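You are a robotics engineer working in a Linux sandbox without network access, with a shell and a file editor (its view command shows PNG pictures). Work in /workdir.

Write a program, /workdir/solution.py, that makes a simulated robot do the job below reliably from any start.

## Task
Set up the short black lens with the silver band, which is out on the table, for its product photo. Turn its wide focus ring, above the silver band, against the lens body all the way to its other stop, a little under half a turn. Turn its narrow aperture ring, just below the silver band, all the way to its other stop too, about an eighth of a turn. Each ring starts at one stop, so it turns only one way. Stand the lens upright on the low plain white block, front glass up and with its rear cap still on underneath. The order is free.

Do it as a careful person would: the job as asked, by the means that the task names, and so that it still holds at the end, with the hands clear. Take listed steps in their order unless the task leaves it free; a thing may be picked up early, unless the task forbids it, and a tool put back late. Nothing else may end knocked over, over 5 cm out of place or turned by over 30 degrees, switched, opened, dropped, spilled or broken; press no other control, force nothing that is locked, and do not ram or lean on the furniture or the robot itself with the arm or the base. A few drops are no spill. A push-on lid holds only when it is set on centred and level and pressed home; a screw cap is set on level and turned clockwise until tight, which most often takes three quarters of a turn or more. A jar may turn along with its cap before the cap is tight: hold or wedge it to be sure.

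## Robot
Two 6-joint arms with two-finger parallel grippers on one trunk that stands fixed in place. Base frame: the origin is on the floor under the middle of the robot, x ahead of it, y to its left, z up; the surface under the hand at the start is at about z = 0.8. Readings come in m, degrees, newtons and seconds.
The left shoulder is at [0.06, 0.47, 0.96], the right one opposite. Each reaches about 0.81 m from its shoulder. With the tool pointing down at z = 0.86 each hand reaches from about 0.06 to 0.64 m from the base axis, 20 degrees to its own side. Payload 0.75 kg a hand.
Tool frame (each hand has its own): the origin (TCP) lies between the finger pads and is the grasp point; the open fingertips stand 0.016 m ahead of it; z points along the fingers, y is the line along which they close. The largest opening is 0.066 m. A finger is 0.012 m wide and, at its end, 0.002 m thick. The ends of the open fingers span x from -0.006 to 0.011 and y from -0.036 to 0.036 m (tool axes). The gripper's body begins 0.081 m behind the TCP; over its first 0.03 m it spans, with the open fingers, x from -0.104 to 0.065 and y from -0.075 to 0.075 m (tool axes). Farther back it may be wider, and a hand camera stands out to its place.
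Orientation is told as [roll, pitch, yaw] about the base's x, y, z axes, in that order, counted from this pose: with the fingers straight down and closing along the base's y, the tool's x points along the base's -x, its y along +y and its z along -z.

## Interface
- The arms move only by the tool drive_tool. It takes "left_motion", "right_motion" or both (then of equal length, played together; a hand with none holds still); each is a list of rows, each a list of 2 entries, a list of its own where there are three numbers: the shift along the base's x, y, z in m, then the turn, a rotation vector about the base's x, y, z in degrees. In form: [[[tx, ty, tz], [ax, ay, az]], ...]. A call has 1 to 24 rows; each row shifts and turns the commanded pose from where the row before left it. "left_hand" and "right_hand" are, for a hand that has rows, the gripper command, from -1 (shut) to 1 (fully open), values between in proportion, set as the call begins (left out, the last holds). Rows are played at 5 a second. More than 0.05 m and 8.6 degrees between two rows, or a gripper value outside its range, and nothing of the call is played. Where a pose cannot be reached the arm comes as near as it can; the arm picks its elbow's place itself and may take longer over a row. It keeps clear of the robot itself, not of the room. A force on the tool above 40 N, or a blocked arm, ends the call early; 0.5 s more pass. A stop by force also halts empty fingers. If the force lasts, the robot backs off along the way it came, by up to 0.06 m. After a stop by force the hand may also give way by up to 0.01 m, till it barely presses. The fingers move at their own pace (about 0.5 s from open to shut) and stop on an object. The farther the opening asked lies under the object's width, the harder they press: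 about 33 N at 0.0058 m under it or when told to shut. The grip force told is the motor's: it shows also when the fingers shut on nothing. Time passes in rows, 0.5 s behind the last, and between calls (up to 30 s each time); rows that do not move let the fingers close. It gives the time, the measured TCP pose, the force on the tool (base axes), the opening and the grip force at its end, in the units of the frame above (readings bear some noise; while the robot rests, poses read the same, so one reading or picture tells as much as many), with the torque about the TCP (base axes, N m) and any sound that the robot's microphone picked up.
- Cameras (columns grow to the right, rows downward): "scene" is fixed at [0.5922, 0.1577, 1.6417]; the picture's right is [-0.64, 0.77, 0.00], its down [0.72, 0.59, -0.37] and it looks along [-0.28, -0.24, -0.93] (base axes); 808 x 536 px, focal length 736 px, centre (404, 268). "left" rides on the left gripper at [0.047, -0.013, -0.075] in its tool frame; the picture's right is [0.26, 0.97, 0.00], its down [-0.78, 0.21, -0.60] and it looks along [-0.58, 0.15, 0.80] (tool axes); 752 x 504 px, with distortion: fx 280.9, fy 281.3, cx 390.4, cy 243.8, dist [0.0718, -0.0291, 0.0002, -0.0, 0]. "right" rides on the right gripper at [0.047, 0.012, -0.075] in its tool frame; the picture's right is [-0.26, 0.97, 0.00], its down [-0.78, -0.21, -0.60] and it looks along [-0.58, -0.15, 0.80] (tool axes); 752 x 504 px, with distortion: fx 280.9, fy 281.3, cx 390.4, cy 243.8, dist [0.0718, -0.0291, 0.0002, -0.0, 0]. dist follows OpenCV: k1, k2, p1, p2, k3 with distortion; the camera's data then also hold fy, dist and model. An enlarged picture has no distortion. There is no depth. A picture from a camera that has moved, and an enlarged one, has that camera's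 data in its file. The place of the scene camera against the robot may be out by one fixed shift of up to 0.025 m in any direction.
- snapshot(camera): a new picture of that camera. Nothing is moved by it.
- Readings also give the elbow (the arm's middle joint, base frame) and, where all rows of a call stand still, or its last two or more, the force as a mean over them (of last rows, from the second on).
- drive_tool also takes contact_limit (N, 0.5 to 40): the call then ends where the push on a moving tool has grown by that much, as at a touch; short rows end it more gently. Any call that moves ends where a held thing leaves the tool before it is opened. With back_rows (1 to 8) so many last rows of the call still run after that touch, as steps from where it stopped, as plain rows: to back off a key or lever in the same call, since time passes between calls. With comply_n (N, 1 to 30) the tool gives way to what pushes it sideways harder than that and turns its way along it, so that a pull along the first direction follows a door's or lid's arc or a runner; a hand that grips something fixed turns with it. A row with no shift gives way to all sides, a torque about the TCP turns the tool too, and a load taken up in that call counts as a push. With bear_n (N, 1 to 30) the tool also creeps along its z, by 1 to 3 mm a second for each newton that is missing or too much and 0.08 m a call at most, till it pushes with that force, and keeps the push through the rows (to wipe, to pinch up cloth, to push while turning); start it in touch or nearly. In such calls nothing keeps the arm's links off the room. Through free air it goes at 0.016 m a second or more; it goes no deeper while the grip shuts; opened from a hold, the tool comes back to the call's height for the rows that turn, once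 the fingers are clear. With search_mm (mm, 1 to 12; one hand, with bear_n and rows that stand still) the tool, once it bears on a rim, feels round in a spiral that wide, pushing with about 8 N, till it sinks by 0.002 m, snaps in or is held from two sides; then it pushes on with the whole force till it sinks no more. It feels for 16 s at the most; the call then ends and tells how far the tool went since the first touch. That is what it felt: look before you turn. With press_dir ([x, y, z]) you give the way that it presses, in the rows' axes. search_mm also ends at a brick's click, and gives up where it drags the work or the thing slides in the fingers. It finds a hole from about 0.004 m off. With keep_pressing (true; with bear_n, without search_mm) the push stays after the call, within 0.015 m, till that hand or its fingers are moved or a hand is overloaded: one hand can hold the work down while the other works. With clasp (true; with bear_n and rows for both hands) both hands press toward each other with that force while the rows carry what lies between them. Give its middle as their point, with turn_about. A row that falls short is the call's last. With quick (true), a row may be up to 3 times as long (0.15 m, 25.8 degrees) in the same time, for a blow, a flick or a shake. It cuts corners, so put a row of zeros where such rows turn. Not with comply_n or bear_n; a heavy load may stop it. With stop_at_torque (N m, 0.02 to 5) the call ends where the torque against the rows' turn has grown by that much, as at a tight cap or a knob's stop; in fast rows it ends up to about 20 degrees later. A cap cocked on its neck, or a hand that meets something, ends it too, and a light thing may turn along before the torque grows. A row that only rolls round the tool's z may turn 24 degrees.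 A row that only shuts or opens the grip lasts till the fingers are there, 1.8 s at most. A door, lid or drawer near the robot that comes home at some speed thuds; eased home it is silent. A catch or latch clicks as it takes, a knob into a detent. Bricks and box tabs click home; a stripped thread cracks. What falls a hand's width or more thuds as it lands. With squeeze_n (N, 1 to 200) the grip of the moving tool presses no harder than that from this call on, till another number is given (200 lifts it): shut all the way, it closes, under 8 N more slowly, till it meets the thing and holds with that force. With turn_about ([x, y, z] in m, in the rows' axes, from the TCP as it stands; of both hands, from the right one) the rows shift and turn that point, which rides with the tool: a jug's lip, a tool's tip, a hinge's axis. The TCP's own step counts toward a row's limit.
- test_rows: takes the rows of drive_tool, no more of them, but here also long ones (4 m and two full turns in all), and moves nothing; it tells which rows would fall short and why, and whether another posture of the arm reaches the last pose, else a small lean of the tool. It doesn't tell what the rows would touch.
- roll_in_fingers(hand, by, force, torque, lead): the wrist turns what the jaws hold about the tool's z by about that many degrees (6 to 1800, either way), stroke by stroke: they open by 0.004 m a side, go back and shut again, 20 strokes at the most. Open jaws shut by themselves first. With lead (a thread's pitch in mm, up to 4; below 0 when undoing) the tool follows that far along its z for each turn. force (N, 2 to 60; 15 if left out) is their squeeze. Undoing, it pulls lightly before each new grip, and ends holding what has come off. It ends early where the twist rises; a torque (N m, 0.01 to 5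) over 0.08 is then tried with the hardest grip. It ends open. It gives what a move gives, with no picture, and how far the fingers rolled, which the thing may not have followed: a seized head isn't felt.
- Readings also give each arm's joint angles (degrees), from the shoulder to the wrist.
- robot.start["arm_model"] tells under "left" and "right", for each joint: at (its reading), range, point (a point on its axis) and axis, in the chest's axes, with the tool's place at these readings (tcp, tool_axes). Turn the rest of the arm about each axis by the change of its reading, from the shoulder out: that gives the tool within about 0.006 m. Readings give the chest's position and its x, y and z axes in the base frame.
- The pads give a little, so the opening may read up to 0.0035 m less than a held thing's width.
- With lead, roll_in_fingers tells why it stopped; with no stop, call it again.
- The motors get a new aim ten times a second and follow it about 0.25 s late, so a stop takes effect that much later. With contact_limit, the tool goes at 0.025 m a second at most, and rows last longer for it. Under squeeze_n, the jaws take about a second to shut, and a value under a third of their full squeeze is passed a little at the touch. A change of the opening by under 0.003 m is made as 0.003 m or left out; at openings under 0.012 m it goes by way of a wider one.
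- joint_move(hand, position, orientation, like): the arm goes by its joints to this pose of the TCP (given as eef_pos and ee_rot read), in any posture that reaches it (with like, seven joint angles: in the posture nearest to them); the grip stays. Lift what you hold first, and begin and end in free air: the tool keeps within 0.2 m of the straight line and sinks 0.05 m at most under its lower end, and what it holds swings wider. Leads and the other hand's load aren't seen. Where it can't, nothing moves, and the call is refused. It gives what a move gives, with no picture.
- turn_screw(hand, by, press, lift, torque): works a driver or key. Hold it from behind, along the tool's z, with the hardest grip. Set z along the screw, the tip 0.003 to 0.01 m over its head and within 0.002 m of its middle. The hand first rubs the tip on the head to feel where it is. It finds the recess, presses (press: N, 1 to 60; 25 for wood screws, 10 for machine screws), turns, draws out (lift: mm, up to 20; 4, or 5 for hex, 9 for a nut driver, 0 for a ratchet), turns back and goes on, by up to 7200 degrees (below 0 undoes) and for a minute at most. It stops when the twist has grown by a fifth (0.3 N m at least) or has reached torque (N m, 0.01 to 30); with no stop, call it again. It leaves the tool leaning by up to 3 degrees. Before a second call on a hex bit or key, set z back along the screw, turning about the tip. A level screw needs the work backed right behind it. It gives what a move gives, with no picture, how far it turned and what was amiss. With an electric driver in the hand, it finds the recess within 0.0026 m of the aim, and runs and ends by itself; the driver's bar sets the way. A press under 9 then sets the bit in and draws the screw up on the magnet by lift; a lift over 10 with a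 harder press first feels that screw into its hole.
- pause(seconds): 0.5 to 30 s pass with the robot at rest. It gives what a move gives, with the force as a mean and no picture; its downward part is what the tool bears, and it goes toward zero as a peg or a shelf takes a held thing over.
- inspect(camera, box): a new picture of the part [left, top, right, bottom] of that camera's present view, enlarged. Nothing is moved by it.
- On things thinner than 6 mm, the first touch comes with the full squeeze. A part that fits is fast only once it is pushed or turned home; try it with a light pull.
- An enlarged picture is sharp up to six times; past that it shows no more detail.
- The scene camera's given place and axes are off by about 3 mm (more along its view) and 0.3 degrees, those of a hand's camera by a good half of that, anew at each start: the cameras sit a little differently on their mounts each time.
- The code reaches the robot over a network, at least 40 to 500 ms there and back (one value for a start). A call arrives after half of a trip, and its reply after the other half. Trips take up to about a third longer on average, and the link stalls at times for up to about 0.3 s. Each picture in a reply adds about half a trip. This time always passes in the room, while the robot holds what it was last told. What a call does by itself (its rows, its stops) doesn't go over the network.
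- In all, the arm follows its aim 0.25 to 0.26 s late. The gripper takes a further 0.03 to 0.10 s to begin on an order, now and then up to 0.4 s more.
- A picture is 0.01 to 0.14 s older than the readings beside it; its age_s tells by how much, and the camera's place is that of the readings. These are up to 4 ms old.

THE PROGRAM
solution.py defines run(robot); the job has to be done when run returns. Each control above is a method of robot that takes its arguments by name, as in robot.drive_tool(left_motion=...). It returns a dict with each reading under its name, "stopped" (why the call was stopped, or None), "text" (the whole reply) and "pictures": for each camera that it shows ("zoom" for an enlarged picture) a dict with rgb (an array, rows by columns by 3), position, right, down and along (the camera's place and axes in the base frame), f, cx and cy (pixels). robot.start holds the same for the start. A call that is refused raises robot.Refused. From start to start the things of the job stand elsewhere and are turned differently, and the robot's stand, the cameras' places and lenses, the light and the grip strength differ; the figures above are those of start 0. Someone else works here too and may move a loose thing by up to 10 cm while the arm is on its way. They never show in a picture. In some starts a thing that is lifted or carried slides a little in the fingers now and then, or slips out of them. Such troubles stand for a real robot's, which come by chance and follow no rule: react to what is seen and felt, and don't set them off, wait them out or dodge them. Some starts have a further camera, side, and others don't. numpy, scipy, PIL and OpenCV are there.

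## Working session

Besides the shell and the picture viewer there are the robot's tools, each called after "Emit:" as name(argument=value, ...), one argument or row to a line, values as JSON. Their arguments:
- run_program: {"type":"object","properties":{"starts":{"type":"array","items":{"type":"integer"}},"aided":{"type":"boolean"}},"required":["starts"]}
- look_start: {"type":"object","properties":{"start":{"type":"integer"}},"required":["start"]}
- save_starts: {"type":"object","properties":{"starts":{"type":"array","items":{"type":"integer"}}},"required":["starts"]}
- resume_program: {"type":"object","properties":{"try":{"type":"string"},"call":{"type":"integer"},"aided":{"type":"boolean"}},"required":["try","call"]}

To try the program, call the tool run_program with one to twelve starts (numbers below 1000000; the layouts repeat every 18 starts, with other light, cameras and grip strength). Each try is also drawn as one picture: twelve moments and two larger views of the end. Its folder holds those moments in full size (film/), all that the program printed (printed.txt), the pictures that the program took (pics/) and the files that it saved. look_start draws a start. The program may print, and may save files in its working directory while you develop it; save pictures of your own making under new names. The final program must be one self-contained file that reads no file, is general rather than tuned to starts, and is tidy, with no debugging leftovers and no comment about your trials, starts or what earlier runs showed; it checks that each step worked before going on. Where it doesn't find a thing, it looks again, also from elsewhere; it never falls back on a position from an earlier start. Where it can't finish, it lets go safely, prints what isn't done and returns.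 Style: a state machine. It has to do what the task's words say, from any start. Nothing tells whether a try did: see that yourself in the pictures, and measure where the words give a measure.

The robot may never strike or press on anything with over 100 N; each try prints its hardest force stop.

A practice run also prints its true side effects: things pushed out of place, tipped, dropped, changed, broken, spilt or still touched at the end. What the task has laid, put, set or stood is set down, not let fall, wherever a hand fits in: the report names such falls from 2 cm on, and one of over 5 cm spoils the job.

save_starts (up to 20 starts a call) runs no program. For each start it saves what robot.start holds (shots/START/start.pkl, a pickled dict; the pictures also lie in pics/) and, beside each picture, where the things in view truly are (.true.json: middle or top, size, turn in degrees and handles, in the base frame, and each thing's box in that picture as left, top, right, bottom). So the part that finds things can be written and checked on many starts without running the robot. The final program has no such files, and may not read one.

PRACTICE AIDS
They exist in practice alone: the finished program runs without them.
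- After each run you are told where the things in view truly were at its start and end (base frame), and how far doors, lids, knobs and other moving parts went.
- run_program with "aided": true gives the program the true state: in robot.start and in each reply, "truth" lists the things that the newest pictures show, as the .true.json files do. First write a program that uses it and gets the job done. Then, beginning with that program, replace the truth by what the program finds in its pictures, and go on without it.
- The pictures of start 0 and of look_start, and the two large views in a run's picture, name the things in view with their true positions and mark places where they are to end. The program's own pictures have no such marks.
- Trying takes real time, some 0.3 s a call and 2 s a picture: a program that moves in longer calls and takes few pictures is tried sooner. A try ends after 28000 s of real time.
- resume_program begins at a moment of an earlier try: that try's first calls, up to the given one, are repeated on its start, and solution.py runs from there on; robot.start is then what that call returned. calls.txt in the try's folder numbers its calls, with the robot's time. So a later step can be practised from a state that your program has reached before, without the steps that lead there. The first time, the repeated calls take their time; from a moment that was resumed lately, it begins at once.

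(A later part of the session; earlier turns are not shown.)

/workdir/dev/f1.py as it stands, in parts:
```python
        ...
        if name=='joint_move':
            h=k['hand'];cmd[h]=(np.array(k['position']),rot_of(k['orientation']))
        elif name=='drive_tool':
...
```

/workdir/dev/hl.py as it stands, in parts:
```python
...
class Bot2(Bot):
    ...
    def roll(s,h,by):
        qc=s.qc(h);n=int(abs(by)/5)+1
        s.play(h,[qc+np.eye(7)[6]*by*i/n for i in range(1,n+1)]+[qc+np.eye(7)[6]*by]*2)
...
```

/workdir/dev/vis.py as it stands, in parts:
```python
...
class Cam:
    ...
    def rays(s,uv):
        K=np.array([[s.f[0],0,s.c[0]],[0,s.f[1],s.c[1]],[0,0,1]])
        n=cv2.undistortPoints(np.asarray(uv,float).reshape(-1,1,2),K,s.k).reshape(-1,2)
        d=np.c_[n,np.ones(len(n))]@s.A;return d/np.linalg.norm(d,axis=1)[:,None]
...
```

Emit:
run_program(
  starts=[0,3],
)

```text
start 0: the program ran to its end; ended at 186 s after 56 calls; force stops 0; side effects: none; picture: runs/007_start0/film.png
truly, at the start (base frame, m): focus ring middle [0.49, 0.09, 0.857], turned to 0.0 degrees (shut 0.0, open 150.0); fixed telephoto aperture ring middle [0.49, 0.09, 0.818], turned to 0.0 degrees (shut 0.0, open 45.0); rear lens cap middle [0.49, 0.09, 0.806], turned -90.0 degrees; low display block middle [0.509, -0.076, 0.82], turned -120.0 degrees; fixed telephoto lens middle [0.49, 0.09, 0.848], turned -90.0 degrees; zip pull middle [0.662, 0.32, 0.86], turned -169.0 degrees
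truly, at the end (base frame, m): focus ring middle [0.49, 0.09, 0.857], turned to 0.0 degrees (shut 0.0, open 150.0); fixed telephoto aperture ring middle [0.49, 0.09, 0.818], turned to 0.0 degrees (shut 0.0, open 45.0); rear lens cap middle [0.49, 0.09, 0.806], turned -90.0 degrees; low display block middle [0.509, -0.076, 0.82], turned -120.0 degrees; zip pull middle [0.662, 0.32, 0.86], turned -169.0 degrees; fifty-five millimetre lens cap middle [0.65, -0.42, 0.802], turned -90.0 degrees; zip pull middle [0.791, 0.293, 1.031], turned -84.0 degrees; fixed telephoto lens middle [0.49, 0.09, 0.848], turned -90.0 degrees; zip pull middle [0.74, 0.26, 0.849], turned -91.0 degrees; camera bag middle [0.785, 0.519, 0.938]; padded bag liner middle [0.77, 0.486, 0.901], turned -90.0 degrees; zip pull middle [0.866, 0.341, 1.005], turned -70.0 degrees; memory card middle [0.786, -0.273, 0.801], turned -100.0 degrees; tablet strap middle [0.872, 0.513, 0.996], its own corners [[0.839, 0.524, 0.928], [0.843, 0.479, 0.928], [0.899, 0.501, 1.059], [0.91, 0.542, 1.068]], 55% lying open
truly, parts that move: focus ring turns from 0 (shut) to 150 (open) degrees: 0 at the start, 0 to 0 on the way, 0 at the end; fixed telephoto aperture ring turns from 0 (shut) to 45 (open) degrees: 0 at the start, 0 to 0 on the way, 0 at the end
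jm left t 1.7 p [0.416, 0.1107, 0.9734] lag [0.26 0.2  0.93 0.   0.33 0.55] F [-16.2, 15.8, -4.5] T [0.23, 0.26, 0.03] w 0.066 0.1 q [45.3 32.4 59.2  0.  89.9  0.5]  
none [-1.1 -1.  11.4] [  0.8   3.  -11.8] [0.1 0.5 0.2 0.1 0.2 0.1] [-0.3  2.8  0.6  0.   0.5 -0.3]
a1 [-0.6 -0.6  3.9] [ 0.9 -0.4 -3.9] [ 0.1  1.   0.7  0.  -0.2 -0. ] [ 0.   2.1  0.4  0.  -0.1 -0.1]
a2 [0.1 0.4 1.8] [-0.3  0.9  0.9] [ 0.   1.5  0.3  0.   0.3 -0. ] [-0.1  1.1  1.1  0.  -0.4 -0.1]
b1 [-0.6 -0.8 -0.6] [-0.   0.4  2. ] [ 0.1  1.6  0.5  0.   0.  -0. ] [ 0.   1.3  0.5 -0.1  0.  -0.1]
b2 [-1.4  1.4 -1.7] [-0.3  0.2 -0.9] [ 0.   1.3  1.3 -0.1 -0.3  0.2] [ 0.   1.5  0.7 -0.1 -0.1  0.1]
a3 [2.7 1.6 2.4] [ 0.5 -0.1  2.3] [-0.2  1.3  0.5 -0.2 -0.2 -0.2] [ 0.   1.1  0.9 -0.2 -0.6  0.1]
pause [-0.  -0.6  2.7]
jm left t 89.3 p [0.4523, 0.3751, 1.0663] lag [ 0.1   2.01 -0.08  0.01  0.2  -0.05] F [16.8, -4.3, 7.8] T [0.21, 0.36, 0.03] w 0.066 0.1 q [13.6  3.3 85.2  0.  83.7 -0.1]  
jm right t 92.7 p [0.4829, 0.0361, 0.9744] lag [ 0.16  0.31  0.05  0.75  0.43 -0.6 ] F [1.5, 1.9, 6.9] T [-0.2, 0.32, -0.02] w 0.066 0.2 q [ 50.2  32.   88.8   0.7 -15.   -0.6]  
none [-0.1  1.5 15.2] [  0.8  -0.8 -14.2] [ 0.1  0.6  0.2  0.5 -0.4 -0.6] [ 0.   2.6  0.5  0.9  0.5 -1. ]
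a1 [ 1.4 -2.1  1.3] [ 1.9  0.1 -4.8] [-0.2  1.3  0.6  0.2  0.2 -0.2] [-0.1  2.2  0.2  0.  -0.1  0.2]
a2 [ 0.6  0.4 -1.6] [ 0.3 -0.4 -0.1] [-0.1  1.7  0.3 -1.4  0.2  1.2] [-0.1  1.5  0.5 -0.9  0.1  0.9]
b1 [ 1.6 -0.4  3. ] [0.2 1.3 2.7] [-0.2  1.4  0.3 -1.3  0.1  1.1] [ 0.   1.5  0.2 -0.5  0.2  0.6]
b2 [-0.2 -0.1 -0.9] [-0.6 -0.2  0.4] [ 0.   1.5  0.5  0.2  0.4 -0.1] [ 0.1  1.4  0.6  0.7  0.1 -0.5]
a3 [ 1.4 -0.6  6.7] [1.6 1.  4.5] [-0.2  1.1  0.3 -1.3  0.1  1.3] [ 0.   1.5 -0.   0.1  0.2 -0. ]
pause [0.4 0.7 4.2]
jm right t 186.2 p [0.4492, -0.3643, 1.0696] lag [ 0.12  1.47 -0.22 -0.36  0.64  0.1 ] F [11.1, 4.0, 0.0] T [-0.04, 0.4, -0.04] w 0.066 0.1 q [ 15.1 -20.9 141.1  -0.4 -18.3   0.1]

start 3: the program ran to its end; ended at 177 s after 56 calls; force stops 0; side effects: none; picture: runs/007_start3/film.png
truly, at the start (base frame, m): focus ring middle [0.44, 0.09, 0.857], turned to 0.0 degrees (shut 0.0, open 150.0); fixed telephoto aperture ring middle [0.44, 0.09, 0.818], turned to 0.0 degrees (shut 0.0, open 45.0); rear lens cap middle [0.44, 0.09, 0.806], turned -90.0 degrees; low display block middle [0.47, -0.073, 0.82], turned -96.0 degrees; fixed telephoto lens middle [0.44, 0.09, 0.848], turned -90.0 degrees; zip pull middle [0.612, 0.32, 0.86], turned -169.0 degrees
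truly, at the end (base frame, m): focus ring middle [0.44, 0.09, 0.857], turned to 0.0 degrees (shut 0.0, open 150.0); fixed telephoto aperture ring middle [0.44, 0.09, 0.818], turned to 0.0 degrees (shut 0.0, open 45.0); rear lens cap middle [0.44, 0.09, 0.806], turned -90.0 degrees; low display block middle [0.47, -0.073, 0.82], turned -96.0 degrees; zip pull middle [0.612, 0.32, 0.86], turned -169.0 degrees; zip pull middle [0.741, 0.294, 1.031], turned -84.0 degrees; fifty-five millimetre lens cap middle [0.6, -0.42, 0.802], turned -90.0 degrees; camera bag middle [0.735, 0.519, 0.938]; zip pull middle [0.69, 0.26, 0.849], turned -91.0 degrees; fixed telephoto lens middle [0.44, 0.09, 0.848], turned -90.0 degrees; padded bag liner middle [0.72, 0.486, 0.901], turned -90.0 degrees; zip pull middle [0.816, 0.341, 1.005], turned -70.0 degrees; long zoom lens middle [0.683, 0.617, 0.888], turned -84.0 degrees; memory card middle [0.736, -0.273, 0.801], turned -100.0 degrees; tablet strap middle [0.822, 0.513, 0.996], its own corners [[0.789, 0.524, 0.928], [0.793, 0.479, 0.928], [0.849, 0.501, 1.059], [0.86, 0.542, 1.068]], 55% lying open; camera battery middle [0.756, -0.176, 0.806], turned -82.0 degrees
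truly, parts that move: focus ring turns from 0 (shut) to 150 (open) degrees: 0 at the start, 0 to 0 on the way, 0 at the end; fixed telephoto aperture ring turns from 0 (shut) to 45 (open) degrees: 0 at the start, 0 to 0 on the way, 0 at the end
jm left t 1.6 p [0.417, 0.111, 0.9729] lag [0.17 0.33 0.81 0.01 0.23 0.46] F [-16.1, 15.0, -4.1] T [0.2, 0.15, 0.01] w 0.066 0.1 q [45.2 32.5 59.1  0.  89.8  0.4]  
none [ 0.2 -0.5 13. ] [ -0.8   2.5 -10.7] [-0.1 -0.   0.7  0.3 -0.5 -0.1] [-0.1  2.5  1.  -0.1  0.2 -0.1]
a1 [ 2.1 -1.6  2.2] [ 1.2 -0.9 -3.4] [ 0.   1.8 -0.3  0.   0.  -0.1] [ 0.   2.3  0.   0.   0.2 -0. ]
a2 [1.4 0.4 0.1] [2.9 0.6 4.6] [-0.1  1.8  0.2 -0.1  0.2 -0.1] [-0.3  1.3  0.1  0.  -0.1 -0.3]
b1 [-1.5  2.6  2.4] [ 3.2 -0.1  4.8] [-0.1  0.7  1.5  0.  -0.3  0.1] [-0.2  1.6 -0.5  0.   0.3 -0.2]
b2 [-2.1  0.4 -2.1] [ 0.6  0.9 -1.4] [0.2 1.5 1.  0.  0.  0.2] [-0.1  1.7  0.5  0.1  0.1 -0.1]
a3 [1.2 0.3 1.1] [0.8 0.7 7.1] [-0.1  1.4  0.5 -0.1 -0.3 -0. ] [-0.1  0.8  0.4 -0.1  0.  -0.1]
pause [0.5 0.1 5.8]
jm left t 85.0 p [0.4523, 0.3743, 1.0671] lag [ 0.26  2.05 -0.28  0.    0.39 -0.04] F [15.7, -5.1, 6.6] T [0.16, 0.12, 0.01] w 0.066 0.1 q [13.7  3.3 85.   0.  83.9 -0.1]  
jm right t 88.2 p [0.4823, 0.0365, 0.9746] lag [ 0.17  0.25 -0.07  0.13  0.87 -0.09] F [1.1, 2.7, 6.6] T [-0.23, 0.29, -0.03] w 0.066 0.0 q [ 50.2  32.   88.6   0.1 -14.5  -0.1]  
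none [-1.5  2.4 15.6] [  0.9  -1.7 -16.5] [ 0.2  0.5  0.3 -0.6 -0.3  0.5] [-0.1  2.8  0.8  0.7  0.4 -0.6]
a1 [2.  1.2 5.1] [-0.9 -0.6 -6.5] [ 0.   1.4 -0.2  0.9  0.8 -1.1] [ 0.1  1.9  0.9  0.6 -0.1 -0.7]
a2 [-0.7  0.8  2.6] [-0.9  4.1  2. ] [ 0.   1.3  0.6 -0.9 -0.   0.8] [ 0.4  1.8 -0.1  1.5 -0.  -1.6]
b1 [0.2 1.7 7.9] [ 3.9 -0.4  0.9] [ 0.   1.1 -0.  -0.5  0.5  0.5] [-0.2  1.8 -0.   0.5  0.2 -0.2]
b2 [-0.8  2.1 -0.6] [-0.6  2.3 -1. ] [ 0.1  1.8  0.2 -0.6  0.3  0.5] [ 0.2  1.8 -0.   0.   0.9  0.1]
a3 [1.5 2.  6.2] [1.6 1.1 7.3] [ 0.   1.4 -0.2 -0.2  0.5  0.2] [ 0.   1.3 -0.   0.3  0.3 -0.4]
pause [1.1 0.5 5.5]
jm right t 177.2 p [0.4491, -0.3645, 1.0706] lag [ 0.15  1.39 -0.16 -0.53  0.33  0.37] F [11.1, 5.2, 0.7] T [-0.1, 0.36, -0.01] w 0.066 0.1 q [ 15.1 -21.  141.2  -0.5 -18.6   0.3]
```

```bash
cd /workdir; python3 - <<'E'
import cv2,numpy as np
ims=[cv2.imread(f'runs/005_start3/fit{i:02d}.jpg') for i in (1,2,4,6)]
c=[im[200:700,480:1180] for im in ims]
cv2.imwrite('/tmp/a.png',np.vstack([np.hstack(c[:2]),np.hstack(c[2:])]))
E
ls runs/005_start3/pics | head -8
```

```text
000_left.json
000_left.png
000_right.json
000_right.png
000_scene.json
000_scene.png
000_side.json
000_side.png
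```

View /tmp/a.png

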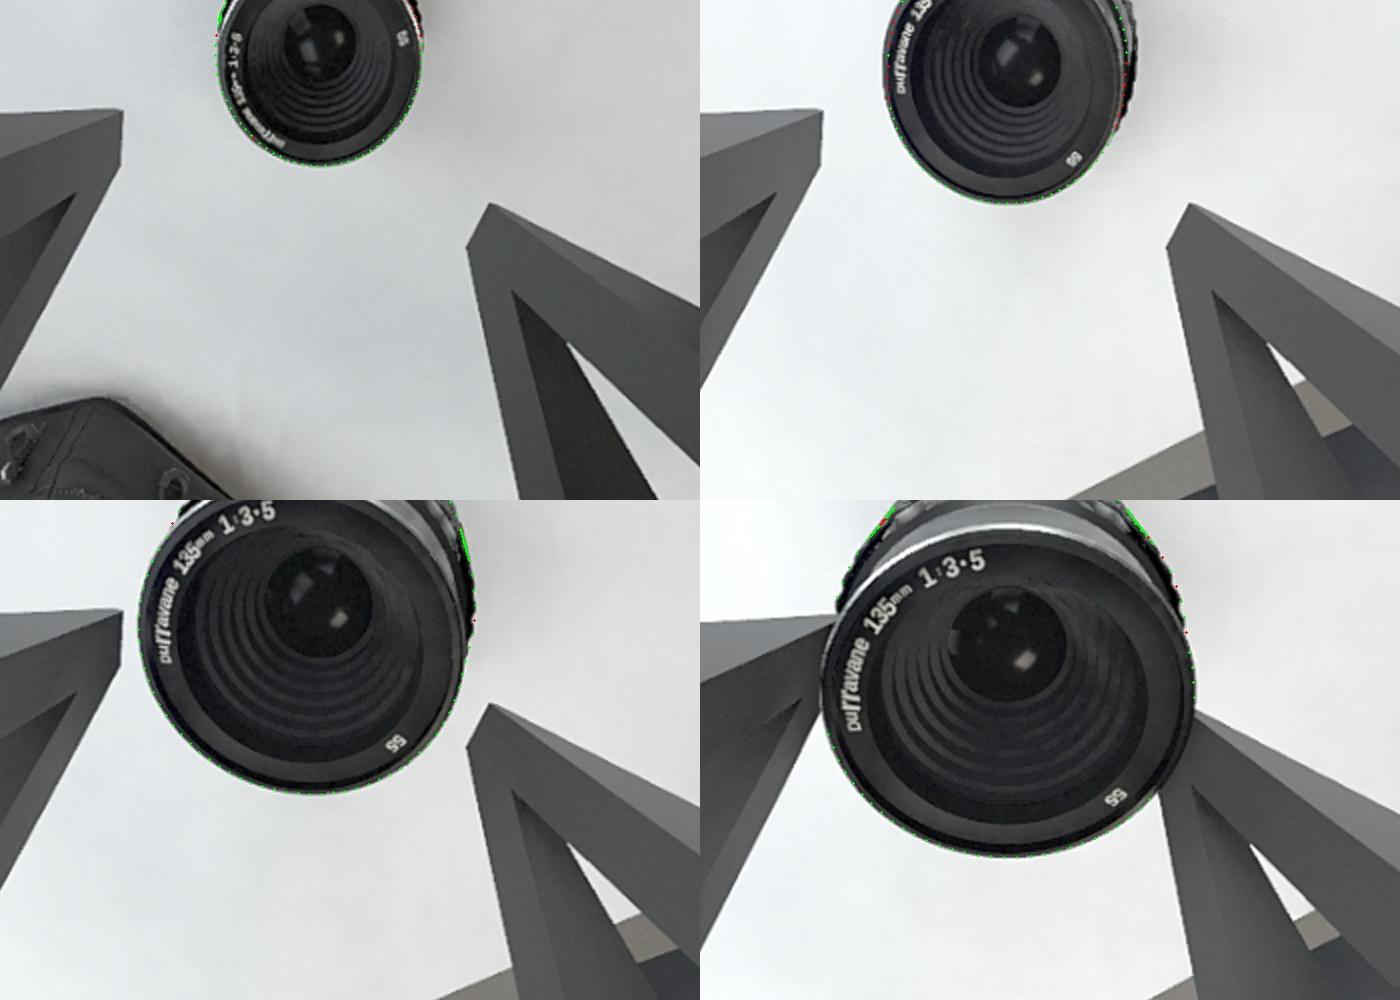

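```bash
cd /workdir; python3 - <<'E'
import cv2,numpy as np,json,glob
def mont(cam,out):
    T=[]
    for s in range(18):
        f=glob.glob(f'shots/{s}/pics/*_{cam}.png')[0];im=cv2.imread(f);th=json.load(open(f[:-4]+'.true.json'))['things']
        b=[t for t in th if t['name']=='low display block']
        if not b: T.append(np.zeros((200,200,3),'uint8'));continue
        l,t,r,bb=b[0]['box'];cx,cy=(l+r)//2,(t+bb)//2
        im=cv2.copyMakeBorder(im,100,100,100,100,0);T.append(im[int(cy):int(cy)+200,int(cx):int(cx)+200])
    return np.vstack([np.hstack(T[i:i+6]) for i in (0,6,12)])
cv2.imwrite('/tmp/a.png',np.vstack([mont('scene',0),mont('right',0)]))
E
```

```text
(no output)
```

View /tmp/a.png

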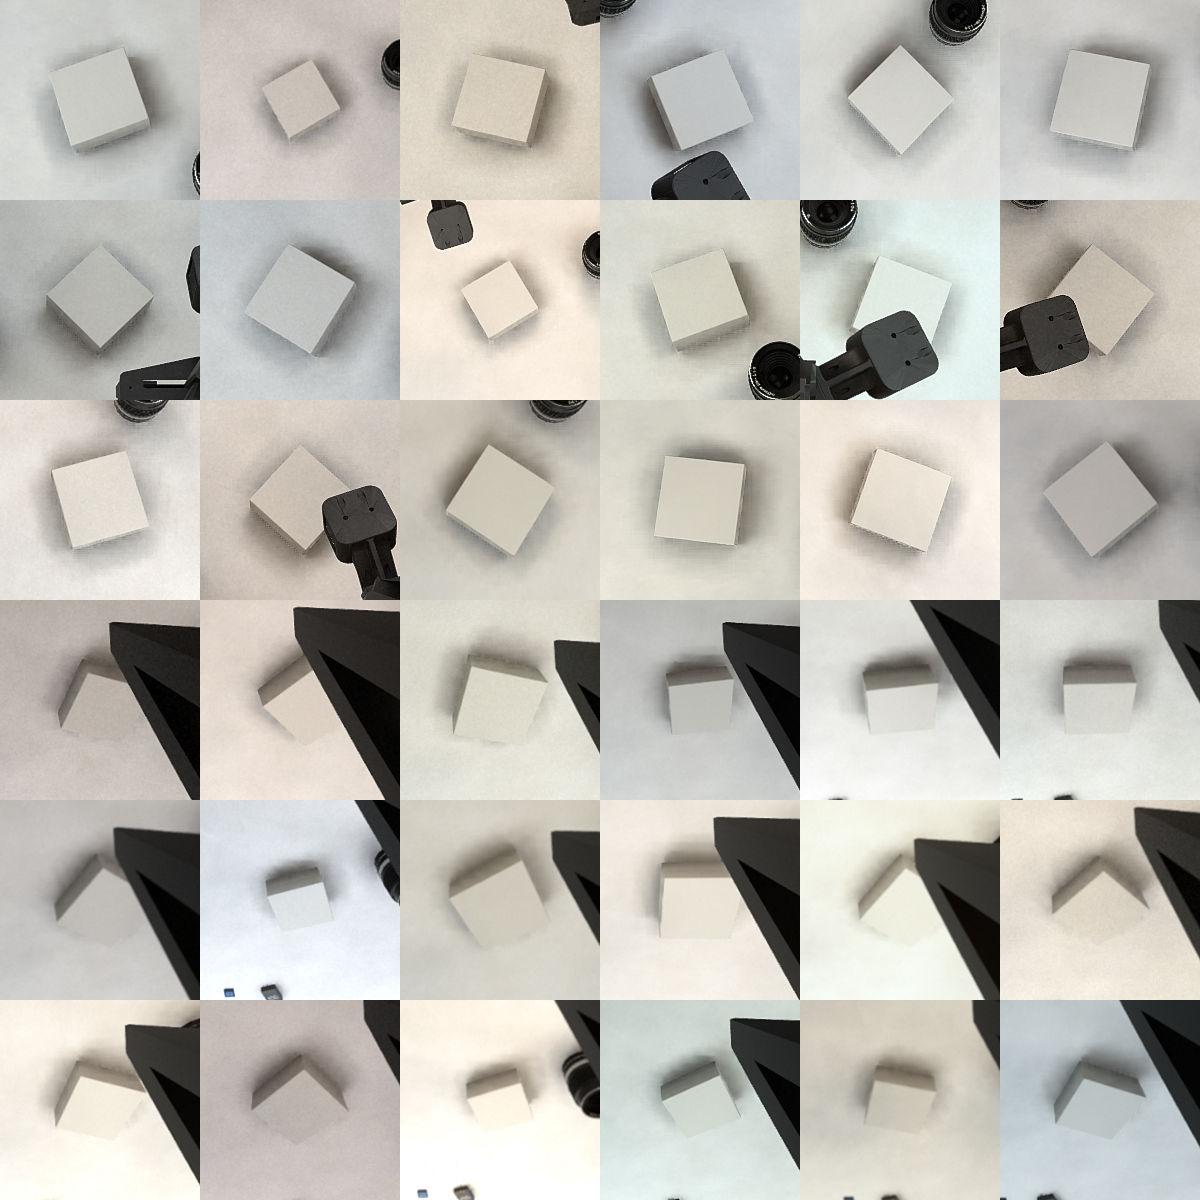

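```bash
mkdir -p /workdir/src; cd /workdir; cat > src/a_head.py <<'E'
"""Sets a lens up for its product photo.

The left hand holds the lens by its front barrel from above and rolls it, while the right hand
pinches first the aperture ring and then the focus ring, until each is felt at its other stop.
The right hand then stands the lens on the white block, watched by the left hand's camera.
Lengths are in metres, angles in degrees.
"""
from collections import namedtuple

import cv2
import numpy as np
from scipy.ndimage import map_coordinates
from scipy.optimize import least_squares
from scipy.spatial.transform import Rotation

UP = np.array([0.0, 0.0, 1.0])
TABLE = 0.8
BLOCK_SIDE, BLOCK_HEIGHT = 0.09, 0.04

# The lens as a stack of cylinders, from its foot up: bottom, top, radius, 1 if silver.
PROFILE = np.array([
    (0.0000, 0.0118, 0.0292, 0),   # rear cap
    (0.0118, 0.0156, 0.0289, 1),   # mount
    (0.0156, 0.0214, 0.0316, 0),   # aperture ring, grip
    (0.0214, 0.0270, 0.0309, 0),   # aperture ring, numbers
    (0.0270, 0.0344, 0.0322, 1),   # silver band
    (0.0344, 0.0375, 0.0318, 0),
    (0.0375, 0.0443, 0.0329, 0),   # focus ring, scale
    (0.0443, 0.0701, 0.0333, 0),   # focus ring, grip
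    (0.0701, 0.0715, 0.0320, 0),
    (0.0715, 0.0890, 0.0300, 0),   # front barrel
])
LENS_MIDDLE = 0.045

# Outline of the open finger on the tool's +y side, as the hand's camera sees it (tool axes).
FINGER_EDGES = np.array([(-0.0149, 0.0363, -0.0237), (-0.0020, 0.0332, 0.0163),
                         (0.0079, 0.0336, 0.0174), (0.0148, 0.0437, -0.0126)])
FINGER_SHAPE = np.array([(-0.0330, 0.0406, -0.080), (-0.0020, 0.0332, 0.0163), (0.0079, 0.0336, 0.0174),
                         (0.0225, 0.0550, -0.046), (0.0200, 0.0700, -0.060), (-0.0300, 0.0700, -0.080)])
OPEN_WIDTH = 0.066

Pose = namedtuple('Pose', 'p R')
Lens = namedtuple('Lens', 'foot axis')
Block = namedtuple('Block', 'top yaw')


# ---------------------------------------------------------------- geometry

def turn(vector):
    return Rotation.from_rotvec(vector, degrees=True).as_matrix()


def turn_between(first, second):
    return Rotation.from_matrix(second @ first.T).as_rotvec(degrees=True)


def about_y(angle):
    c, s = np.cos(np.radians(angle)), np.sin(np.radians(angle))
    return np.array([[c, 0, s], [0, 1, 0], [-s, 0, c]])


def about_z(angle):
    c, s = np.cos(np.radians(angle)), np.sin(np.radians(angle))
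    return np.array([[c, -s, 0], [s, c, 0], [0, 0, 1]])


def heading(azimuth):
    return about_z(azimuth)[:, 0]


def azimuth_of(vector):
    return np.degrees(np.arctan2(vector[1], vector[0]))


def angle_between(a, b):
    return np.degrees(np.arctan2(np.linalg.norm(np.cross(a, b)), a @ b))


def frame_of(axis):
    """The shortest rotation that takes the vertical onto axis."""
    normal = np.cross(UP, axis)
    return turn(normal / (np.linalg.norm(normal) + 1e-12) * angle_between(UP, axis))


def aim(azimuth, pitch):
    """Tool axes for fingers that point along azimuth, pitch below level, and close sideways."""
    return about_z(azimuth) @ about_y(90 + pitch)


def flat(vector):
    return np.hypot(vector[..., 0], vector[..., 1])


def lattice(*axes):
    return np.stack(np.meshgrid(*axes, indexing='ij'), -1).reshape(-1, len(axes))


def peaks(points, scores, count, apart):
    """The best points that lie at least `apart` from each other."""
    scores, found = scores.copy(), []
    while len(found) < count and scores.max() > 0:
        found.append(points[scores.argmax()])
        scores[np.linalg.norm(points - found[-1], axis=1) < apart] = 0
    return found


E
cat > src/b_vision.py <<'E'
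# ---------------------------------------------------------------- vision

class View:
    """A picture, in log brightness, with the camera that took it."""

    def __init__(self, picture):
        self.eye = np.array(picture['position'], float)
        u, _, v = np.linalg.svd([picture['right'], picture['down'], picture['along']])
        self.axes = u @ v
        self.focal = np.array([picture['f'], picture.get('fy', picture['f'])])
        self.centre = np.array([picture['cx'], picture['cy']]) - 0.5
        self.dist = np.array(picture.get('dist', np.zeros(5)), float)
        self.gray = cv2.GaussianBlur(np.log(picture['rgb'].mean(2).astype(np.float32) + 12), (0, 0), 0.8)
        self.clear = np.zeros(self.gray.shape, np.uint8)
        self.clear[3:-3, 3:-3] = 1

    def project(self, points):
        local = (points - self.eye) @ self.axes.T
        depth = np.maximum(local[..., 2], 1e-3)
        x, y = local[..., 0] / depth, local[..., 1] / depth
        r = np.minimum(x * x + y * y, 3.0)
        k1, k2, p1, p2, k3 = self.dist
        gain = 1 + r * (k1 + r * (k2 + r * k3))
        bent = [x * gain + 2 * p1 * x * y + p2 * (r + 2 * x * x), y * gain + p1 * (r + 2 * y * y) + 2 * p2 * x * y]
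        return np.stack(bent, -1) * self.focal + self.centre

    def normals(self, points, tangents, outward):
        """Picture places of edge points, and the edges' normals there, on the outward side."""
        uv = self.project(points)
        along = self.project(points + tangents * 1e-4) - uv
        normal = np.c_[-along[:, 1], along[:, 0]] / (flat(along)[:, None] + 1e-12)
        return uv, normal * np.sign(((self.project(points + outward * 1e-4) - uv) * normal).sum(1))[:, None]

    def pixel(self, image, uv):
        height, width = image.shape
        return image[np.clip(uv[..., 1] + 0.5, 0, height - 1).astype(int),
                     np.clip(uv[..., 0] + 0.5, 0, width - 1).astype(int)]

    def shows(self, uv):
        return self.pixel(self.clear, uv) > 0

    def hide(self, corners):
        """Leaves a polygon in space out of all searches."""
        share = np.linspace(0, 1, 12)[:, None]
        rim = np.vstack([a + (b - a) * share for a, b in zip(corners, np.roll(corners, -1, 0))])
        outline = [np.round(self.project(rim)).astype(np.int32)]
        cv2.fillPoly(self.clear, outline, 0)
        cv2.polylines(self.clear, outline, True, 0, 7)

    def edges_near(self, uv, normal, reach):
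        """The clearest step from dark to bright along each normal: its place and its weight."""
        steps = np.arange(-reach, reach + 0.1, 0.5)
        line = uv[:, None] + normal[:, None] * np.r_[steps[0] - 1, steps[0] - 0.5, steps,
                                                     steps[-1] + 0.5, steps[-1] + 1][None, :, None]
        values = map_coordinates(self.gray, [line[..., 1], line[..., 0]], order=1, mode='nearest')
        rise = values[:, 4:] - values[:, :-4]
        best = (rise * np.exp(-0.5 * (steps / reach) ** 2)).argmax(1)
        inner, rows = np.clip(best, 1, len(steps) - 2), np.arange(len(best))
        before, peak, after = rise[rows, inner - 1], rise[rows, inner], rise[rows, inner + 1]
        offset = steps[inner] + 0.25 * np.clip((before - after) / np.minimum(before - 2 * peak + after, -1e-6), -2, 2)
        return uv + normal * offset[:, None], np.clip((peak - 0.08) / 0.2, 0, 1) * (best == inner)


def finger_offset(view, tool):
    """How far the open fingers lie from where the camera's data put them (tool axes), or None."""
    points, tangents, outward = [], [], []
    for side in (1, -1):
        corners = FINGER_EDGES * (1, side, 1)
        for a, b, count in zip(corners[:-1], corners[1:], (14, 5, 12)):
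            run = a + (b - a) * np.linspace(0, 1, count + 2)[1:-1, None]
            points.append(run)
            tangents.append(np.tile(b - a, (count, 1)))
            outward.append(run - (0.002, 0.036 * side, -0.005))
    points, tangents, outward = (np.vstack(part) @ tool.R.T for part in (points, tangents, outward))
    points, offset = points + tool.p, np.zeros(3)
    for reach in (16, 10, 5, 3):
        uv, normal = view.normals(points + offset / 1000, tangents, outward)
        found, weight = view.edges_near(uv, normal, reach)
        fit = least_squares(lambda x: ((view.project(points + x / 1000) - found) * normal).sum(1) * weight,
                            offset, loss='cauchy', f_scale=reach / 8)
        offset = fit.x
    matched = (weight > 0.5) & (abs(fit.fun) < 1.2)
    return tool.R.T @ offset / 1000 if matched.mean() > 0.6 and np.linalg.norm(offset) < 8 else None


def first_hit(eye, rays):
    """Distance to the lens along each ray (lens axes), and what is hit: 0 black, 1 silver, 2 nothing."""
    a = (rays[:, :2] ** 2).sum(1)[:, None] + 1e-12
    b = (rays[:, :2] @ eye[:2])[:, None]
    square = b * b - a * (eye[:2] @ eye[:2] - PROFILE[:, 2] ** 2)
    root = np.sqrt(np.maximum(square, 0))
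    climb = np.where(abs(rays[:, 2]) < 1e-9, 1e-9, rays[:, 2])[:, None]
    low, high = (PROFILE[:, 0] - eye[2]) / climb, (PROFILE[:, 1] - eye[2]) / climb
    enter = np.maximum((-b - root) / a, np.minimum(low, high))
    leave = np.minimum((-b + root) / a, np.maximum(low, high))
    enter = np.where((square > 0) & (enter < leave) & (enter > 0), enter, np.inf)
    distance = enter.min(1)
    return distance, np.where(np.isfinite(distance), PROFILE[enter.argmin(1), 3], 2)


def lens_edges(view, lens):
    """The black-to-bright edges that the lens would show: points (lens axes), places, normals."""
    frame = frame_of(lens.axis)
    eye = frame.T @ (view.eye - lens.foot)
    facing = np.arctan2(eye[1], eye[0])
    angles = facing + np.linspace(0, 2 * np.pi, 72, endpoint=False)
    circle = np.c_[np.cos(angles), np.sin(angles), 0 * angles]
    points, tangents = [], []
    for bottom, top, radius, _ in PROFILE:
        for height in (bottom, top):
            points.append(circle * radius + UP * height)
            tangents.append(np.cross(UP, circle))
        if flat(eye) > radius:
            heights = np.arange(bottom + 0.001, top - 0.0005, 0.0015)[:, None]
            for side in (1, -1):
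                flank = np.degrees(facing + side * np.arccos(radius / flat(eye)))
                points.append(heading(flank) * radius + UP * heights)
                tangents.append(np.tile(UP, (len(heights), 1)))
    points, tangents = np.vstack(points), np.vstack(tangents)
    distance = np.linalg.norm(points - eye, axis=1)
    across = np.cross(points - eye, tangents)
    across /= np.linalg.norm(across, axis=1)[:, None] + 1e-12
    (near_a, a), (near_b, b), (_, wide_a), (_, wide_b) = (
        first_hit(eye, (points + across * gap - eye) / distance[:, None]) for gap in (2e-4, -2e-4, 12e-4, -12e-4))
    keep = ((a == 0) != (b == 0)) & (a == wide_a) & (b == wide_b) & (np.maximum(near_a, near_b) > distance - 0.002)
    outward = across[keep] * np.where(a[keep] > 0, 1, -1)[:, None]
    uv, normal = view.normals(lens.foot + points[keep] @ frame.T, tangents[keep] @ frame.T, outward @ frame.T)
    return points[keep], uv, normal


def fit_lens(view, lens, up, lean):
    """Draws the lens onto the picture's edges; its axis is expected within about `lean` of `up`.

    Returns the lens and the share of its outline that the picture bears out."""
    for reach in (9, 6, 4, 3, 3):
        points, uv, normal = lens_edges(view, lens)
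        shown = view.shows(uv)
        if shown.sum() < 30:
            return lens, 0.0
        points, normal, frame = points[shown], normal[shown], frame_of(lens.axis)
        found, weight = view.edges_near(uv[shown], normal, reach)
        middle = lens.foot + lens.axis * LENS_MIDDLE

        def moved(x):
            axes = turn(frame @ (x[3], x[4], 0)) @ frame
            return middle + x[:3] / 1000 - axes[:, 2] * LENS_MIDDLE, axes

        def misses(x):
            foot, axes = moved(x)
            return ((view.project(foot + points @ axes.T) - found) * normal).sum(1)

        def cost(x):
            miss, scale = misses(x) * weight, max(0.5, reach / 6)
            soft = np.sign(miss) * scale * np.sqrt(np.log1p((miss / scale) ** 2))
            return np.r_[soft, np.degrees(moved(x)[1][:, 2] - up) / lean, x[:3] / 30]

        best = least_squares(cost, np.zeros(5), max_nfev=12).x
        foot, axes = moved(best)
        lens = Lens(foot, axes[:, 2])
    matched = (weight > 0.3) & (abs(misses(best)) < 1.2)
    return lens, matched.sum() / max(shown.sum(), 0.6 * len(shown))


def track_lens(view, guess, lean=4.0):
    """Finds the lens within about 2 cm of a guess. Returns it and the share of its outline seen."""
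    points, uv, normal = lens_edges(view, guess)
    if view.shows(uv).sum() < 20:
        return guess, 0.0
    points, normal = guess.foot + points[::2] @ frame_of(guess.axis).T, normal[::2]
    shifts = lattice(*[np.arange(-0.018, 0.019, 0.003)] * 3)
    uv = view.project(points + shifts[:, None])
    span = normal * max(2.0, 0.002 * view.focal[0] / np.linalg.norm(points.mean(0) - view.eye))
    rise = np.clip(view.pixel(view.gray, uv + span) - view.pixel(view.gray, uv - span), -0.6, 0.6)
    scores = (rise * view.shows(uv)).mean(1) * (1 - 3 * np.linalg.norm(shifts, axis=1))
    best = guess, 0.0
    for shift in peaks(shifts, scores, 3, 0.008) + [np.zeros(3)]:
        result = fit_lens(view, Lens(guess.foot + shift, guess.axis), guess.axis, lean)
        if result[1] > best[1]:
            best = result
        if best[1] > 0.8:
            break
    return best


def search_lens(view, level):
    """Finds the lens standing anywhere in reach at that level. Returns it and the share of it seen."""
    feet = lattice(np.arange(0.25, 0.74, 0.005), np.arange(-0.3, 0.36, 0.005), [level])
    away = (feet - view.eye) * (1, 1, 0)
    away /= flat(away)[:, None] + 1e-9
    side = np.cross(UP, away)

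    def brightness(offsets):
        uv = np.stack([view.project(feet + away * a + side * s + UP * h) for a, s, h in offsets])
        return view.pixel(view.gray, uv), view.shows(uv)

    inside, inside_shown = brightness([(0, s, h) for s in (-0.022, 0, 0.022) for h in (0.006, 0.05, 0.08)]
                                      + [(0.02, 0, 0.085), (-0.02, 0, 0.004)])
    outside, outside_shown = brightness([(0, s, h) for s in (-0.044, 0.044) for h in (0.0, 0.045, 0.089)]
                                        + [(a * 0.04, s, 0.045 + a * 0.045) for a in (1, -1) for s in (-0.022, 0.022)])
    dark = (inside * inside_shown).sum(0) / np.maximum(inside_shown.sum(0), 1)
    scores = (np.clip(outside - dark, 0, 1.5) * outside_shown).sum(0) / np.maximum(outside_shown.sum(0), 7)
    scores = np.where(inside_shown.mean(0) > 0.6, scores - 0.5, 0)
    best = None, 0.0
    for foot in peaks(feet, scores, 5, 0.03):
        lens, share = track_lens(view, Lens(foot, UP), lean=2.0)
        if share > best[1] and abs(lens.foot[2] - level) < 0.05:
            best = lens, share
        if best[1] > 0.7:
            break
    return best


def search_block(view, centre, up, reach):
    """Finds the block's square top in the plane through centre, within reach of it.

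    The top is a little brighter than the block's sides and the shade around it. Returns the
    block and how clearly its edges show (0 to 1)."""
    step, frame = 0.0015, frame_of(up)
    count, half = int((reach + BLOCK_SIDE) / step), round(BLOCK_SIDE / 2 / step)
    ticks = np.arange(-count, count + 1) * step
    offsets = np.stack(np.meshgrid(ticks, ticks, [0.0]), -1)[:, :, 0]
    uv = view.project(centre + offsets @ frame.T).astype(np.float32)
    plane, shown = cv2.remap(view.gray, uv, None, cv2.INTER_LINEAR), view.shows(uv)
    if shown.sum() < 1000:
        return None, 0.0
    white = shown & (plane > np.percentile(plane[shown], 85) - 0.7)
    white = cv2.erode(white.astype(np.float32), np.ones((9, 9)))
    ridge = np.array([[0.25, 0, -0.75, -0.75, 0, 0.75, 0.75, 0, -0.25]], np.float32)
    best = None, 0.0
    for yaw in range(0, 90, 3):
        warp = cv2.getRotationMatrix2D((count, count), yaw, 1)
        image, valid = (cv2.warpAffine(layer, warp, plane.shape) for layer in (plane, white))
        pairs = []
        for gray, mask in ((image, valid), (image.T.copy(), valid.T)):
            rise = np.clip(cv2.filter2D(cv2.blur(gray, (1, 3)), -1, ridge) / 0.08, -1, 1) * mask
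            line = cv2.blur(rise, (1, 2 * half - 3))
            rising, falling = (np.maximum(side, cv2.dilate(side, np.ones((1, 3))) * 0.9) for side in (line, -line))
            pairs.append(np.maximum(np.roll(rising, half, 1) + np.roll(falling, -half, 1), 0) / 2)
        scores = np.sqrt(pairs[0] * pairs[1].T) * (flat(offsets) < reach)
        row, column = np.unravel_index(scores.argmax(), scores.shape)
        if scores[row, column] > best[1]:
            best = Block(centre + frame @ about_z(yaw) @ offsets[row, column], yaw), scores[row, column]
    return best


E
cat > dev/v1.py <<'E'
exec(open('src/a_head.py').read());exec(open('src/b_vision.py').read())
import pickle,json,glob,time,sys
np.set_printoptions(precision=1,suppress=True,linewidth=200)
def pose(r,h): return Pose(np.array(r[h+'_eef_pos']),Rotation.from_euler('xyz',r[h+'_ee_rot'],degrees=True).as_matrix()@np.diag([-1.,1,-1]))
for s in range(18):
    S=pickle.load(open(f'shots/{s}/start.pkl','rb'));T={}
    for f in glob.glob(f'shots/{s}/pics/*.true.json'):
        for t in json.load(open(f))['things']: T[t['name']]=t
    L=np.array(T['fixed telephoto lens']['centre'])-[0,0,.048];B=np.array(T['low display block']['centre'])+[0,0,.02]
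    o=f'{s:2d}'
    for c in('scene','left','right'):
        v=View(S['pictures'][c])
        if c!='scene':
            t=pose(S,c);d=finger_offset(v,t);o+=f' |cal {"NONE" if d is None else np.round(d*1e3).astype(int)}'
            for sg in(1,-1): v.hide(t.p+(FINGER_SHAPE*[1,sg,1])@t.R.T)
        t0=time.time();l,sh=search_lens(v,TABLE);t1=time.time()
        b,sc=search_block(v,np.array([.5,-.02,.84]),UP,.3);t2=time.time()
        o+=f" L {sh:.2f} {'-' if l is None else int(flat(l.foot-L)*1e3):>3} B {sc:.2f} {'-' if b is None else int(flat(b.top-B)*1e3):>3}"
    print(o,'%.1f %.1f'%(t1-t0,t2-t1))
E
python3 dev/v1.py
```

```text
 0 L 0.00   - B 0.93   7 |cal [ 0  0 -2] L 0.91   5 B 0.17 353 |cal [ 0  0 -3] L 0.40 278 B 0.27  17 1.7 0.5
 1 L 0.83   9 B 1.00  13 |cal [ 0 -1  1] L 0.80   7 B 0.19 344 |cal [ 0 -1 -2] L 0.00   - B 0.39  27 1.8 0.6
 2 L 0.85  19 B 0.96  16 |cal [2 0 0] L 0.88   5 B 0.26   5 |cal [ 1 -2 -2] L 0.83  27 B 0.67  27 0.1 0.4
 3 L 0.87   7 B 0.94  11 |cal [0 1 1] L 0.81  12 B 0.18 158 |cal [-2 -1  3] L 0.33 161 B 0.63  15 2.2 0.5
 4 L 0.84   9 B 0.76   8 |cal [ 3  0 -1] L 0.79  22 B 0.15 124 |cal [ 1  0 -3] L 0.00   - B 0.51   6 2.4 0.5
 5 L 0.87  12 B 1.00  10 |cal [ 0 -1  0] L 0.89   6 B 0.17 397 |cal [ 1 -1 -4] L 0.09 277 B 0.53  22 2.0 0.6
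 6 L 0.82  12 B 0.94  13 |cal [ 1 -1 -3] L 0.83  21 B 0.18 305 |cal [-1 -1 -1] L 0.00   - B 0.22   3 1.9 0.6
 7 L 0.00   - B 0.80  14 |cal [0 0 1] L 0.79  11 B 0.17 365 |cal [ 1  2 -2] L 0.00   - B 0.60  28 2.4 0.6
 8 L 0.89  13 B 1.00  15 |cal [ 1 -1  0] L 0.72  11 B 0.25  43 |cal [ 2 -1  1] L 0.00   - B 0.65  22 0.0 0.6
 9 L 0.84  12 B 0.94  11 |cal [1 0 0] L 0.38 339 B 0.16 136 |cal [1 1 0] L 0.00   - B 0.41   7 1.9 0.6
10 L 0.86  11 B 0.65  12 |cal [0 0 0] L 0.82  35 B 0.52  42 |cal [ 0 -3 -3] L 0.31 124 B 0.25  16 1.3 0.5
11 L 0.85  17 B 0.61  17 |cal [ 1  0 -1] L 0.84   6 B 0.15 324 |cal [-2 -3  0] L 0.00   - B 0.45  32 1.1 0.5
12 L 0.88  19 B 1.00  16 |cal NONE L 0.64   1 B 0.17 307 |cal [-4  1 -1] L 0.00   - B 0.47  12 0.0 0.5
13 L 0.92   9 B 0.72   9 |cal [2 0 0] L 0.89   7 B 0.17 351 |cal [-2  2  0] L 0.19 285 B 0.53  26 1.6 0.5
14 L 0.79  10 B 0.99   8 |cal [0 0 2] L 0.91  12 B 0.22 344 |cal [ 0  2 -3] L 0.74  23 B 0.56  21 0.4 0.5
15 L 0.97  11 B 1.00   9 |cal [1 0 0] L 0.79   9 B 0.19 361 |cal [-1  1  0] L 0.20 265 B 0.53  16 2.6 0.6
16 L 0.88   9 B 0.98  11 |cal [-1  2  2] L 0.86  13 B 0.20 347 |cal [ 3  2 -2] L 0.20 248 B 0.53   9 2.0 0.8
17 L 1.00  20 B 0.97  18 |cal [ 3  1 -3] L 0.86  25 B 0.14 314 |cal [ 0  0 -4] L 0.28 276 B 0.50  19 1.8 0.6
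```

```bash
cd /workdir; python3 - <<'E'
import cv2,numpy as np,glob
I=[cv2.resize(cv2.imread(glob.glob(f'shots/{s}/pics/*_{c}.png')[0]),(640,428)) for s,c in((0,'scene'),(7,'scene'),(9,'left'),(12,'left'))]
cv2.imwrite('/tmp/a.png',np.vstack([np.hstack(I[:2]),np.hstack(I[2:])]))
E
```

```text
(no output)
```

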